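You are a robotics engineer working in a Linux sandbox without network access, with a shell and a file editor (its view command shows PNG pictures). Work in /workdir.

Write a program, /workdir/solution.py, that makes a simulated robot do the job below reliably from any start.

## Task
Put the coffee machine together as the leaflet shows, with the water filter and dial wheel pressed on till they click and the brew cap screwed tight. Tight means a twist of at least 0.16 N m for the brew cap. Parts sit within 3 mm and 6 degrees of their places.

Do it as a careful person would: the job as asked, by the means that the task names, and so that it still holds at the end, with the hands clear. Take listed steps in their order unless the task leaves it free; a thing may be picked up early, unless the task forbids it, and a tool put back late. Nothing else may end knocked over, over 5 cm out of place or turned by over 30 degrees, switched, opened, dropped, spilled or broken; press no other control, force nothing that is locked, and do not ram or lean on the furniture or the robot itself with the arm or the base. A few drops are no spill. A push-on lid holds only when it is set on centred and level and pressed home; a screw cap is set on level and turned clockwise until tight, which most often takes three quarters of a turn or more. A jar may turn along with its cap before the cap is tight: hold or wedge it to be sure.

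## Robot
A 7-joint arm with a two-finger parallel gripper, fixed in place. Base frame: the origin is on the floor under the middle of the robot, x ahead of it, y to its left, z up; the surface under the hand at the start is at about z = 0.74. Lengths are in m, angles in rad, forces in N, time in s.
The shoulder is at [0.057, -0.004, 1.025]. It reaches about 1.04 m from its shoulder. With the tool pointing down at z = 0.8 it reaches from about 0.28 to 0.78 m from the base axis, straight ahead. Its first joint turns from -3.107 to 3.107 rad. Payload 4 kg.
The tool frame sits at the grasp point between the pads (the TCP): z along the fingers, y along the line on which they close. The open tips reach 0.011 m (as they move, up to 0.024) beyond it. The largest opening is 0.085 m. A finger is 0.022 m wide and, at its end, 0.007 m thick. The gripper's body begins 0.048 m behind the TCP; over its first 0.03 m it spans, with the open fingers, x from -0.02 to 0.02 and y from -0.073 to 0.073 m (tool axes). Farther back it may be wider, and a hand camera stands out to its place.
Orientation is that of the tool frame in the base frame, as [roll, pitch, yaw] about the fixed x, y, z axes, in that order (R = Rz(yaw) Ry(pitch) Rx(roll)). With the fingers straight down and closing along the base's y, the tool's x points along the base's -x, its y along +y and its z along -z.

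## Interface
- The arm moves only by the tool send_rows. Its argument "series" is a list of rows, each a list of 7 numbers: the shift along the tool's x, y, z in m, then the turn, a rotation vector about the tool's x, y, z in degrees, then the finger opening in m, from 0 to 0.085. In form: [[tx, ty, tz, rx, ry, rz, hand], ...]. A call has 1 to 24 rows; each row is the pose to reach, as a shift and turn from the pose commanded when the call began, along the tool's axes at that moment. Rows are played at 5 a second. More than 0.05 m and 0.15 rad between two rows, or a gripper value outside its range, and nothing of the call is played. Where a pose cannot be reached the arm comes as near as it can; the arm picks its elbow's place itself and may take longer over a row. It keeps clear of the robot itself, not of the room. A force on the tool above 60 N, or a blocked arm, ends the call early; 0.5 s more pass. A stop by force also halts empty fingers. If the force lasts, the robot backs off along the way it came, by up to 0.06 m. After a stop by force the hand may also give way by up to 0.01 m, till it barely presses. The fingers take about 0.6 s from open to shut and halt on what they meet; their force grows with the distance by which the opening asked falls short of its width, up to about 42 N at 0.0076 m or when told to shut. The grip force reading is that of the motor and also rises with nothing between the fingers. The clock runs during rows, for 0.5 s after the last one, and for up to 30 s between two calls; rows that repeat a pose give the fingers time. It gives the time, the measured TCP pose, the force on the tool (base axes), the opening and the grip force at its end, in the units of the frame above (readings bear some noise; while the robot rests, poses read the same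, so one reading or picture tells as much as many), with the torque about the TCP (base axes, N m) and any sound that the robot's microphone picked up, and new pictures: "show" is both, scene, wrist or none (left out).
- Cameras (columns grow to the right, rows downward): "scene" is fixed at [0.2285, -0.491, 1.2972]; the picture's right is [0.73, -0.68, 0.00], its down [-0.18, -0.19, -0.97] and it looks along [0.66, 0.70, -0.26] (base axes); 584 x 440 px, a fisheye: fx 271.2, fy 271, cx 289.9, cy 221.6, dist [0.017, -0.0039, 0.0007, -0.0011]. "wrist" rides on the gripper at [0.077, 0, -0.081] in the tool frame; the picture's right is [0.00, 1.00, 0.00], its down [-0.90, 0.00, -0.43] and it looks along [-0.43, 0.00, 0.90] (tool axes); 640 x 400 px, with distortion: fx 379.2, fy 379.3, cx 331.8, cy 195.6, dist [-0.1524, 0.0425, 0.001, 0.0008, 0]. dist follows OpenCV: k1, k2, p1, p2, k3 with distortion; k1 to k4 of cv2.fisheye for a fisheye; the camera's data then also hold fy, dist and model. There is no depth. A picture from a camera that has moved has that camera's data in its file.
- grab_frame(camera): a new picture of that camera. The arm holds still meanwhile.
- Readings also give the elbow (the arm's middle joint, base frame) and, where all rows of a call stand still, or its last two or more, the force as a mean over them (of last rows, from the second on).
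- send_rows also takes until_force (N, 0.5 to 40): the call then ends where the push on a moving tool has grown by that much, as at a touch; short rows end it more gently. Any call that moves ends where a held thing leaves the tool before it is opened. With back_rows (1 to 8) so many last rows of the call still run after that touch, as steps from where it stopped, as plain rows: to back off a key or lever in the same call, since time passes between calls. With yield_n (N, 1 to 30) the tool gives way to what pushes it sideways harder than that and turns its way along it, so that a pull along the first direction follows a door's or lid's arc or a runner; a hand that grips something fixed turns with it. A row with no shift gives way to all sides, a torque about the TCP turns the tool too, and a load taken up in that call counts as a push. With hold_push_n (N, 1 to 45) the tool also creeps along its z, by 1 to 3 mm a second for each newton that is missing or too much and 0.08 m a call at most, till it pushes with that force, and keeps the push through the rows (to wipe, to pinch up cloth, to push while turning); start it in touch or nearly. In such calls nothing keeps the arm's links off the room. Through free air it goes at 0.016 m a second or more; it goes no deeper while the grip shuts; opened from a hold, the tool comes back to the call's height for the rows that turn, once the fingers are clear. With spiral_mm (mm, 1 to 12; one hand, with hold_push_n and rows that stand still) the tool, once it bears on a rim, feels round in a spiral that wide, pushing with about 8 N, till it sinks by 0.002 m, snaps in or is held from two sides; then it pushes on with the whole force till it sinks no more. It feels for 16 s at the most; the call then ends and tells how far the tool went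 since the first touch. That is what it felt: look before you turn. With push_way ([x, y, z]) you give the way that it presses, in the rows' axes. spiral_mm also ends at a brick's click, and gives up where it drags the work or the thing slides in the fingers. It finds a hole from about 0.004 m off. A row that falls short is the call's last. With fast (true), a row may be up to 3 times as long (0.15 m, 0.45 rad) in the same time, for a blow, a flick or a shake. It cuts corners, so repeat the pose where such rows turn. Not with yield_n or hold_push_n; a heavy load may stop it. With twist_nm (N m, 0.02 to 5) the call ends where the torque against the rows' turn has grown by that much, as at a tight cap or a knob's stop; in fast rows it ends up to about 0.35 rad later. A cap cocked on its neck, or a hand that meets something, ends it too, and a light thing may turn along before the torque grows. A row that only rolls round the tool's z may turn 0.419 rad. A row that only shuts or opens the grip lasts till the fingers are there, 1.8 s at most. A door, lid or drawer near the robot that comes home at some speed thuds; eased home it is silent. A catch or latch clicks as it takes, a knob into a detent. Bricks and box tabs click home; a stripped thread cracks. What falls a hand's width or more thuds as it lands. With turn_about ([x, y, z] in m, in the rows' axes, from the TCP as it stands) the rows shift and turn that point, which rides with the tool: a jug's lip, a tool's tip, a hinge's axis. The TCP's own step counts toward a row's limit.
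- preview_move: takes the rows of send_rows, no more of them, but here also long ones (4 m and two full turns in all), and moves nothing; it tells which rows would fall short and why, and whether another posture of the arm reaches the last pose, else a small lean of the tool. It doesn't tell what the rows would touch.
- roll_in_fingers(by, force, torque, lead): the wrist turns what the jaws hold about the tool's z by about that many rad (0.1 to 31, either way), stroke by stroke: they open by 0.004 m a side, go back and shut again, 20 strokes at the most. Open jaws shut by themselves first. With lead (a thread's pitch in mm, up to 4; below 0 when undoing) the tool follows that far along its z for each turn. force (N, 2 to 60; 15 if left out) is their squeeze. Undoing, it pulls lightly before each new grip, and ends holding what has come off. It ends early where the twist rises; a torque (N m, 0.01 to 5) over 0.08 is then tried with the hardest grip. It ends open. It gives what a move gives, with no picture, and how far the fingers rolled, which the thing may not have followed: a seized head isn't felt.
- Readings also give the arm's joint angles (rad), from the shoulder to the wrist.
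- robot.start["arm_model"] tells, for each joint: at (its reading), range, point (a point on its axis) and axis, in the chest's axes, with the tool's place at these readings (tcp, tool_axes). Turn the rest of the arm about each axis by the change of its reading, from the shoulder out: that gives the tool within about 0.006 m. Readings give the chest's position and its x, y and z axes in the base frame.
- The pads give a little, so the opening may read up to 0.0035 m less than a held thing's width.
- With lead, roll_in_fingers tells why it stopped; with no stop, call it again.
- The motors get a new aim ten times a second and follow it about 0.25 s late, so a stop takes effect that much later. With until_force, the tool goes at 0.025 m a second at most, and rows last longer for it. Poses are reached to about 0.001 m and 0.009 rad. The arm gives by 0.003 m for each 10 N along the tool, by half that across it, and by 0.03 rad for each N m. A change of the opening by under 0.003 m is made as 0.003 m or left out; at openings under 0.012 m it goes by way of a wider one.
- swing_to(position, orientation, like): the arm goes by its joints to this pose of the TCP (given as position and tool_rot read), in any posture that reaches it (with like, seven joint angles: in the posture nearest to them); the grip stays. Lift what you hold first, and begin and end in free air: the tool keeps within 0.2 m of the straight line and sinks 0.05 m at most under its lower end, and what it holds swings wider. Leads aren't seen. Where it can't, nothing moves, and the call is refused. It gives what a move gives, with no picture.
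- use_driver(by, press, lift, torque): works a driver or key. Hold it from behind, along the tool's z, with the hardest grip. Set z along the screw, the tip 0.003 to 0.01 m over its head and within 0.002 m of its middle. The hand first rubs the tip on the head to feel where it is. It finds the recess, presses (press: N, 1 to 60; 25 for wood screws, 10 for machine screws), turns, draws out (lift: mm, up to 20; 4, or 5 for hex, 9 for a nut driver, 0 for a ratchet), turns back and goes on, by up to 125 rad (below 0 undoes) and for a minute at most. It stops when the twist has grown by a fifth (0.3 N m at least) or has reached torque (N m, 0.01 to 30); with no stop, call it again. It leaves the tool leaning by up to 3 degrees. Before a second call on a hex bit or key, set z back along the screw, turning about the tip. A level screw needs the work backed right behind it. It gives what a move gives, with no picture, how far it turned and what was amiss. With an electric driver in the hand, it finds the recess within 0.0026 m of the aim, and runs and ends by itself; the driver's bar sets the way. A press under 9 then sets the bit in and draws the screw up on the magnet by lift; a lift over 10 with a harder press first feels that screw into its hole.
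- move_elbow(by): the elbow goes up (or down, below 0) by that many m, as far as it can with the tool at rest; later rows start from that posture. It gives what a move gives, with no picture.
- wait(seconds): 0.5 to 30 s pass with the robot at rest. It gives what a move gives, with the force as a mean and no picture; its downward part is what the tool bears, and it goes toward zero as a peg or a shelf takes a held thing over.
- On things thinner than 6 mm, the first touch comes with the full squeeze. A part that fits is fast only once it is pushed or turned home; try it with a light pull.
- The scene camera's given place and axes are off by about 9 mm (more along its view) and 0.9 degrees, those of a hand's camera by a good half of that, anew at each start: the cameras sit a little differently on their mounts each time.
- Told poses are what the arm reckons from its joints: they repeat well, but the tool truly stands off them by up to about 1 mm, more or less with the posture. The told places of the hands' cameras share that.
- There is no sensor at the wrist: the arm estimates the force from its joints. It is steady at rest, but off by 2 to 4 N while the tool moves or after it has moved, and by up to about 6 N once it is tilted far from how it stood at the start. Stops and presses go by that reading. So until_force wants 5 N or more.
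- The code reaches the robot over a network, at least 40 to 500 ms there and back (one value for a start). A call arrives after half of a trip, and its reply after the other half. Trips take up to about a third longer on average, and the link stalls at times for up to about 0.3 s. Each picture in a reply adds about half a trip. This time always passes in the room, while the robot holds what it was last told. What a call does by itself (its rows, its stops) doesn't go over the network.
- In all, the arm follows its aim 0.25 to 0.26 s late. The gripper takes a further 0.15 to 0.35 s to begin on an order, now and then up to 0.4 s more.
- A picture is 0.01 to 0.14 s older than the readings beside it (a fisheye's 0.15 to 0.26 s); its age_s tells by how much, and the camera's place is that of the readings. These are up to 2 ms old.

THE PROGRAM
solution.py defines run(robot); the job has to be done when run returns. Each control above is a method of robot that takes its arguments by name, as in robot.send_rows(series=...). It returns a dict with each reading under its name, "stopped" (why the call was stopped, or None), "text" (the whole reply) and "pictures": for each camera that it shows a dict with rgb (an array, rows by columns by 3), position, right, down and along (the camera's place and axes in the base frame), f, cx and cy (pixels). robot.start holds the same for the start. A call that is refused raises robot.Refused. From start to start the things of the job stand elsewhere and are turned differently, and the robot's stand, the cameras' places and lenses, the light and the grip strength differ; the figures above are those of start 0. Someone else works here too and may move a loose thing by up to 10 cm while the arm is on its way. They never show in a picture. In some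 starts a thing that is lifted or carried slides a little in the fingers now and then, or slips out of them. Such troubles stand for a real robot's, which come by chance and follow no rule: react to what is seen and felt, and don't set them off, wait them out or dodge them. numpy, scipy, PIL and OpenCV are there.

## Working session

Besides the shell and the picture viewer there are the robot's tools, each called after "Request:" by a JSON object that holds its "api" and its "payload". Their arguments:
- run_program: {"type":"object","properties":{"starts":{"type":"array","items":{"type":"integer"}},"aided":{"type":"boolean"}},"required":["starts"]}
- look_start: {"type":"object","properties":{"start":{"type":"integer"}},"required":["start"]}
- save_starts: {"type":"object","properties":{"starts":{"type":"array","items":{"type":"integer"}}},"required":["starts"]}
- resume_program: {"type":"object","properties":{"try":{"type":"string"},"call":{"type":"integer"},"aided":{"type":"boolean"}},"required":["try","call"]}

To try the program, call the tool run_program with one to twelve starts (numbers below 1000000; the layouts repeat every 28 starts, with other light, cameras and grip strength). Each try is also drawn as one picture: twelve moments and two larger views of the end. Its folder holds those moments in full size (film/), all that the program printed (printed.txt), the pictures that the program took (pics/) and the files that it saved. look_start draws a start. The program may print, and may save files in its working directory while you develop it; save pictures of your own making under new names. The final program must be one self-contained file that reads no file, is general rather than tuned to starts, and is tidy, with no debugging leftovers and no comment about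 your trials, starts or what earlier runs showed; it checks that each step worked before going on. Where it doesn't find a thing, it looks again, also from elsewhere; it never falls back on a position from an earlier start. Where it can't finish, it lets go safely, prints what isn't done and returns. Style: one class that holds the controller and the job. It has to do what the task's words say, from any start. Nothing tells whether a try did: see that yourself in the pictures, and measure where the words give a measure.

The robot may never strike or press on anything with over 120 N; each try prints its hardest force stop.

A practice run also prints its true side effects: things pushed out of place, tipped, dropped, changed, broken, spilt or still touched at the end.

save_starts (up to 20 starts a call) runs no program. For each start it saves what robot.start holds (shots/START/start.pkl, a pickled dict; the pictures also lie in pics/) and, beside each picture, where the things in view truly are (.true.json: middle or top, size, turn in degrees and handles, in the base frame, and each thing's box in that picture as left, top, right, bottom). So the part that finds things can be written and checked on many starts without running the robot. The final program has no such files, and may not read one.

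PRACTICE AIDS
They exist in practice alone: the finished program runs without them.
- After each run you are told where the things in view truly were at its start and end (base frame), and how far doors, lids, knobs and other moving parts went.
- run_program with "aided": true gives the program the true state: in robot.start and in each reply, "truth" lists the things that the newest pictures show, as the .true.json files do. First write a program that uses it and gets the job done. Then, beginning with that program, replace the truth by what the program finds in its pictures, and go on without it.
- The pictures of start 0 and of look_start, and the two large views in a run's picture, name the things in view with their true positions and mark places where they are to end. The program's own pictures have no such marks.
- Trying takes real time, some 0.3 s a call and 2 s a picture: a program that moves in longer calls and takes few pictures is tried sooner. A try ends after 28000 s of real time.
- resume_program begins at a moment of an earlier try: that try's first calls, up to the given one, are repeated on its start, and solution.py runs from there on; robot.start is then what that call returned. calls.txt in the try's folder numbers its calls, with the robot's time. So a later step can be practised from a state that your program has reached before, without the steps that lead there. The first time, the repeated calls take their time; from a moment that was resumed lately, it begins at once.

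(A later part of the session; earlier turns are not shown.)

View /workdir/runs/047_start1070/film.png

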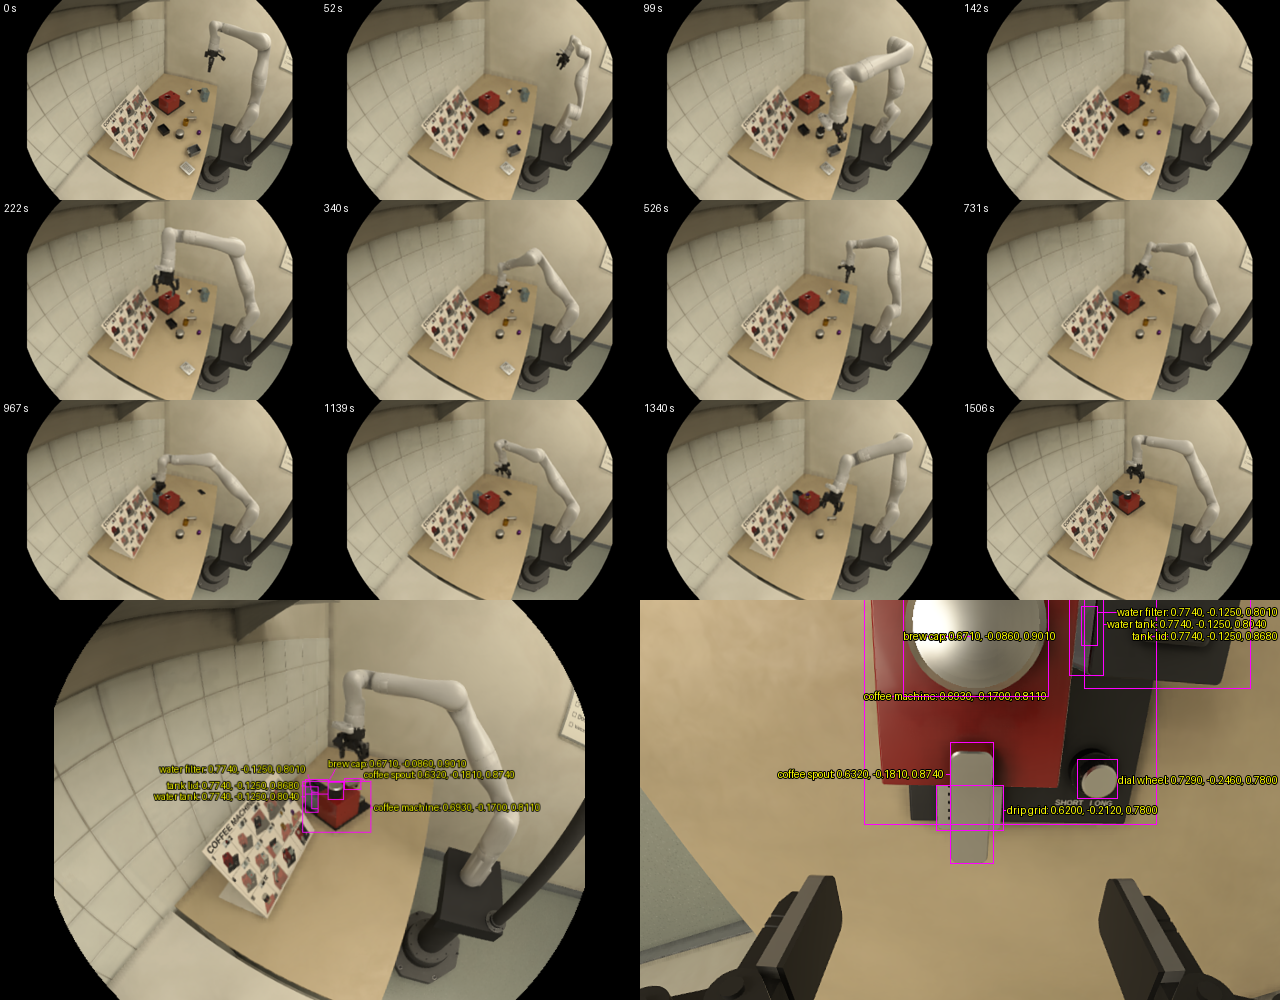

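View /workdir/runs/047_start1215/film.png

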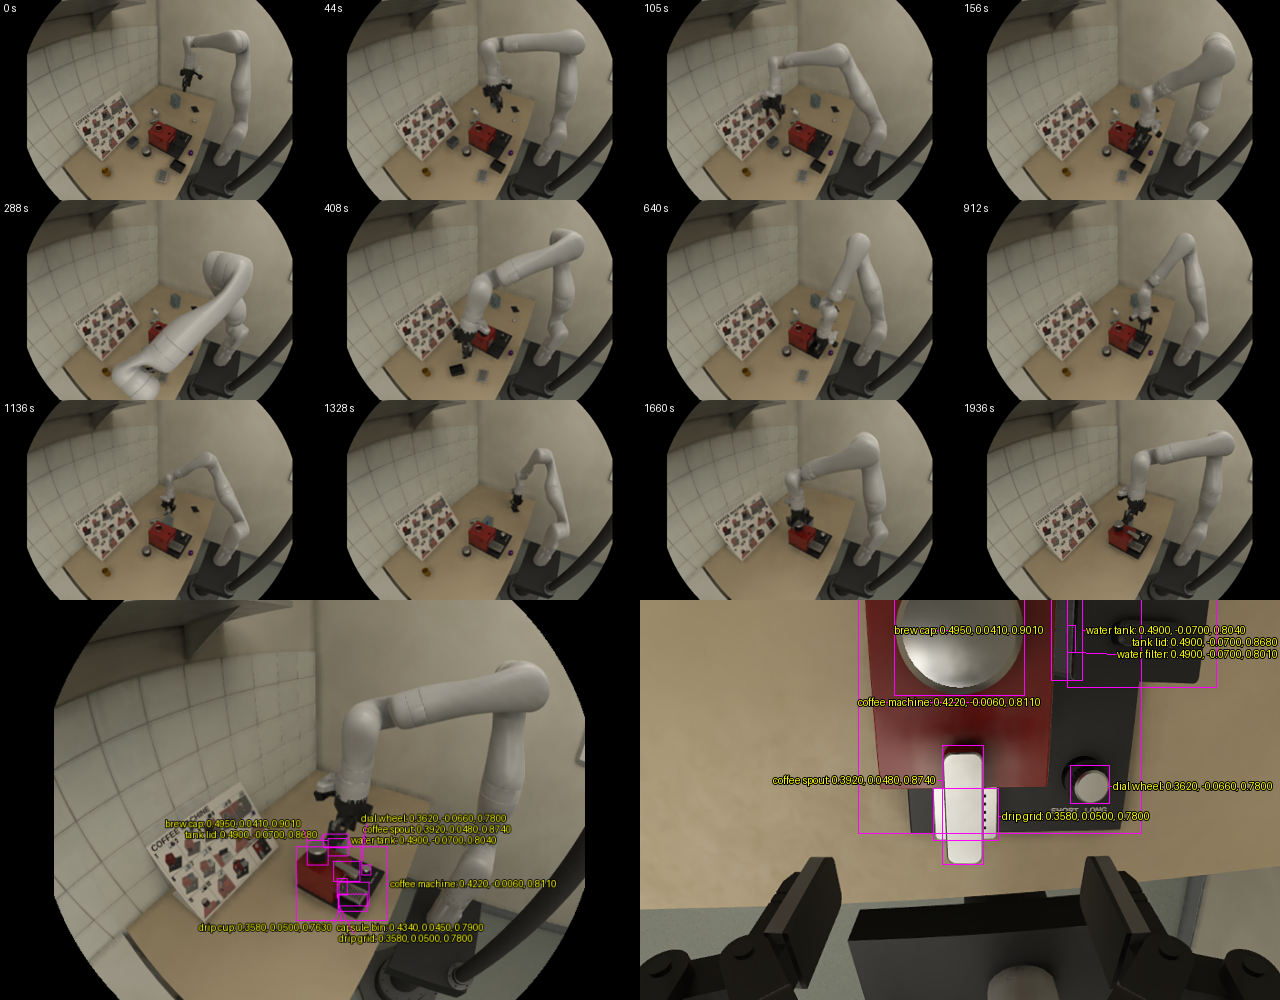

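```bash
cd /workdir; sed -n 1604,1749p solution.py; grep -n '^class \|^def run\|open(\|imwrite\|truth\|pickle\|^import\|^from' solution.py; python3 -m py_compile solution.py && echo ok
```

```text
    def click_home(self, most):
        """Press ever harder until it clicks."""
        for force in range(18, most + 1, 4):
            if not self.fast:
                self.press(-UP, force)

    def press_top(self, part, seat):
        """Press a part home with shut fingers on its top. Returns whether it clicked."""
        tool = frame(rotation=self.tool[:3, :3])
        touch = shifted(tool, seat[:3, 3] + UP * 2 * part.middle[2] - tool[:3, 2] * fingertip(0))
        self.move(shifted(touch, UP * 0.03))
        self.set_fingers(0)
        self.move(shifted(touch, UP * 0.014))
        self.advance(touch, -UP, 8)
        self.click_home(38)
        self.move(shifted(touch, UP * 0.04))
        return self.fast

    def push_home(self, part, seat):
        """Push the bin on with shut fingers on its handle. Returns whether it stops at its seat's depth."""
        tool, way = frame(rotation=self.tool[:3, :3]), seat[:3, 1]
        tip = tool[:3, 2] * fingertip(0)
        touch = shifted(tool, apply(seat, np.array([0, -43.6, 31]) * MM) - tip - way * 0.011 * abs(tool[2, 2]))
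        ready = shifted(touch, -way * (0.018 + (seat - self.places[part.name])[:3, 3] @ way))
        self.move(self.backed(ready))
        self.set_fingers(0)
        self.move(ready)
        self.follow(line(self.tool, shifted(touch, -way * 0.006), 0.004), until_force=12)
        for force in (8, 10, 12):
            stopped = self.follow(line(self.tool, shifted(touch, way * 0.011), 0.001), until_force=force)
            short = (touch - self.tool)[:3, 3] @ way
            if short < 1.5 * MM:
                break
        self.places[part.name] = shifted(seat, -way * max(short, 0))
        back = shifted(self.tool, -way * 0.015)
        self.move(back, self.backed(back), step=0.01)
        return stopped and short < 2.5 * MM or self.check(part)

    def screw(self):
        """Turn the cap on until even a fresh grip no longer moves it with TIGHT."""
        self.places[self.held.part.name] = self.tool @ self.held.pose
        self.held = None
        for _ in range(4):
            reply = self.robot.roll_in_fingers(by=14, force=18, torque=TIGHT, lead=4)
            self.take(reply)
            self.opening = min(self.width, OPEN)
            self.fast = "twist" in str(reply["stopped"]) and abs(reply["fingers rolled"]) < 0.3
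            if self.fast:
                break

    def check(self, part):
        """Whether the part is seen at its seat, from above or else also from the side."""
        self.open_hand()
        seat, views = self.machine @ part.seat, []
        middle, front = apply(seat, part.middle), np.arctan2(-seat[1, 1], -seat[0, 1])
        for heading in (None, front, front + np.pi / 2):
            view = self.picture() if heading is None else self.look(middle, heading, 50 * DEG, 0.27, either_side=True)
            view.from_base = view.from_base @ self.see_machine(view)
            views.append(view)
            found = self.refit(part.shape, seat, views, 2.5 * MM * ANYHOW, self.cover(part))
            off = inverse(seat) @ found.pose
            turn = norm(rotation_of(off)[:3 if part.turns else 2])
            shift = norm(apply(off, part.middle) - part.middle)
            if found.edge > 0.3 and shift < (1.4 + 0.4 * len(views)) * MM and turn < (1.5 + len(views)) * DEG:
                return True
        return False

    def finish(self, part, seat):
        """Do what a part in its seat still needs. Returns whether it is then as it should be."""
        if part.finish == "push":
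            return self.push_home(part, seat)
        if part.finish == "click":
            return self.fast or self.press_top(part, seat)
        return (self.fast or not part.finish) and self.check(part)

    def return_to_seat(self, part, plan):
        """Bring the empty hand to where this plan would have left it. Returns the seat as it is seen from there."""
        tool = shifted(plan.target.pose, plan.target.way[-1]) @ plan.grasp.pose
        self.set_fingers(plan.source.opening)
        self.go(self.backed(tool), [tool])
        return self.see_machine(self.picture()) @ self.machine @ part.seat

    def bring(self, part, to_seat):
        """Take a part to its seat, or else to the open. After any trouble, get the hand free and begin again."""
        self.fast, self.lost, self.misses, plan = False, None, [], None
        for _ in range(14):
            try:
                if self.machine_doubtful:
                    self.remeasure_machine()
                if self.held:
                    self.put_down()
                self.open_hand()
                if len(self.misses) > 14 or not self.locate(part):
                    print(f"{part.name}: it is nowhere to be had")
                    return False
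                fell_in = plan and plan.direct and self.is_in_seat(part, self.places[part.name])
                if fell_in and self.finish(part, self.return_to_seat(part, plan)):
                    return True
                plan = self.plan(part, to_seat) or self.plan(part, to_seat, cramped=True)
                if not plan:
                    self.shove(part)
                    continue
                self.pick(part, plan)
                if not plan.direct:
                    self.set_aside(plan.target)
                    if not to_seat:
                        return True
                elif self.finish(part, self.insert(part, plan.target)):
                    return True
                else:
                    self.lost = self.places[part.name]
                    raise Trouble("it is not home")
            except (Trouble, self.robot.Refused) as trouble:
                print(f"{part.name}: {trouble}")
                if plan:
                    self.failures[id(plan.grasp)] += 1
        return False

    def stand_clear(self):
        """Set down whatever is in the hand and lift the hand away."""
        for step in (lambda: self.held and self.put_down(), self.open_hand,
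                     lambda: self.move(*self.rise(self.tool, self.load_points()))):
            try:
                step()
            except (Trouble, self.robot.Refused) as trouble:
                print(f"While clearing away: {trouble}")

    def build(self):
        try:
            self.find_machine()
            self.survey()
            for part in PARTS:
                for other in self.hemmed_in_by(part):
                    self.bring(other, to_seat=False)
                if not self.bring(part, to_seat=True):
                    break
                self.seated.append(part)
        except (Trouble, self.robot.Refused) as trouble:
            print(trouble)
        self.stand_clear()
        missing = [part.name for part in PARTS[len(self.seated):]]
        print(f"Not done: {', '.join(missing)}." if missing else "The coffee machine is put together.")


def run(robot):
    CoffeeMachineBuilder(robot).build()
11:from collections import Counter
12:from contextlib import suppress
13:from functools import cache, lru_cache
14:from itertools import product
15:from types import SimpleNamespace as Bag
17:import cv2
18:import numpy as np
19:from scipy.ndimage import gaussian_filter1d, maximum_filter1d
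20:from scipy.sparse import csgraph, csr_matrix
21:from scipy.spatial import KDTree
22:from scipy.spatial.transform import Rotation, Slerp
748:class Trouble(Exception):
752:class CoffeeMachineBuilder:
1748:def run(robot):
ok
```

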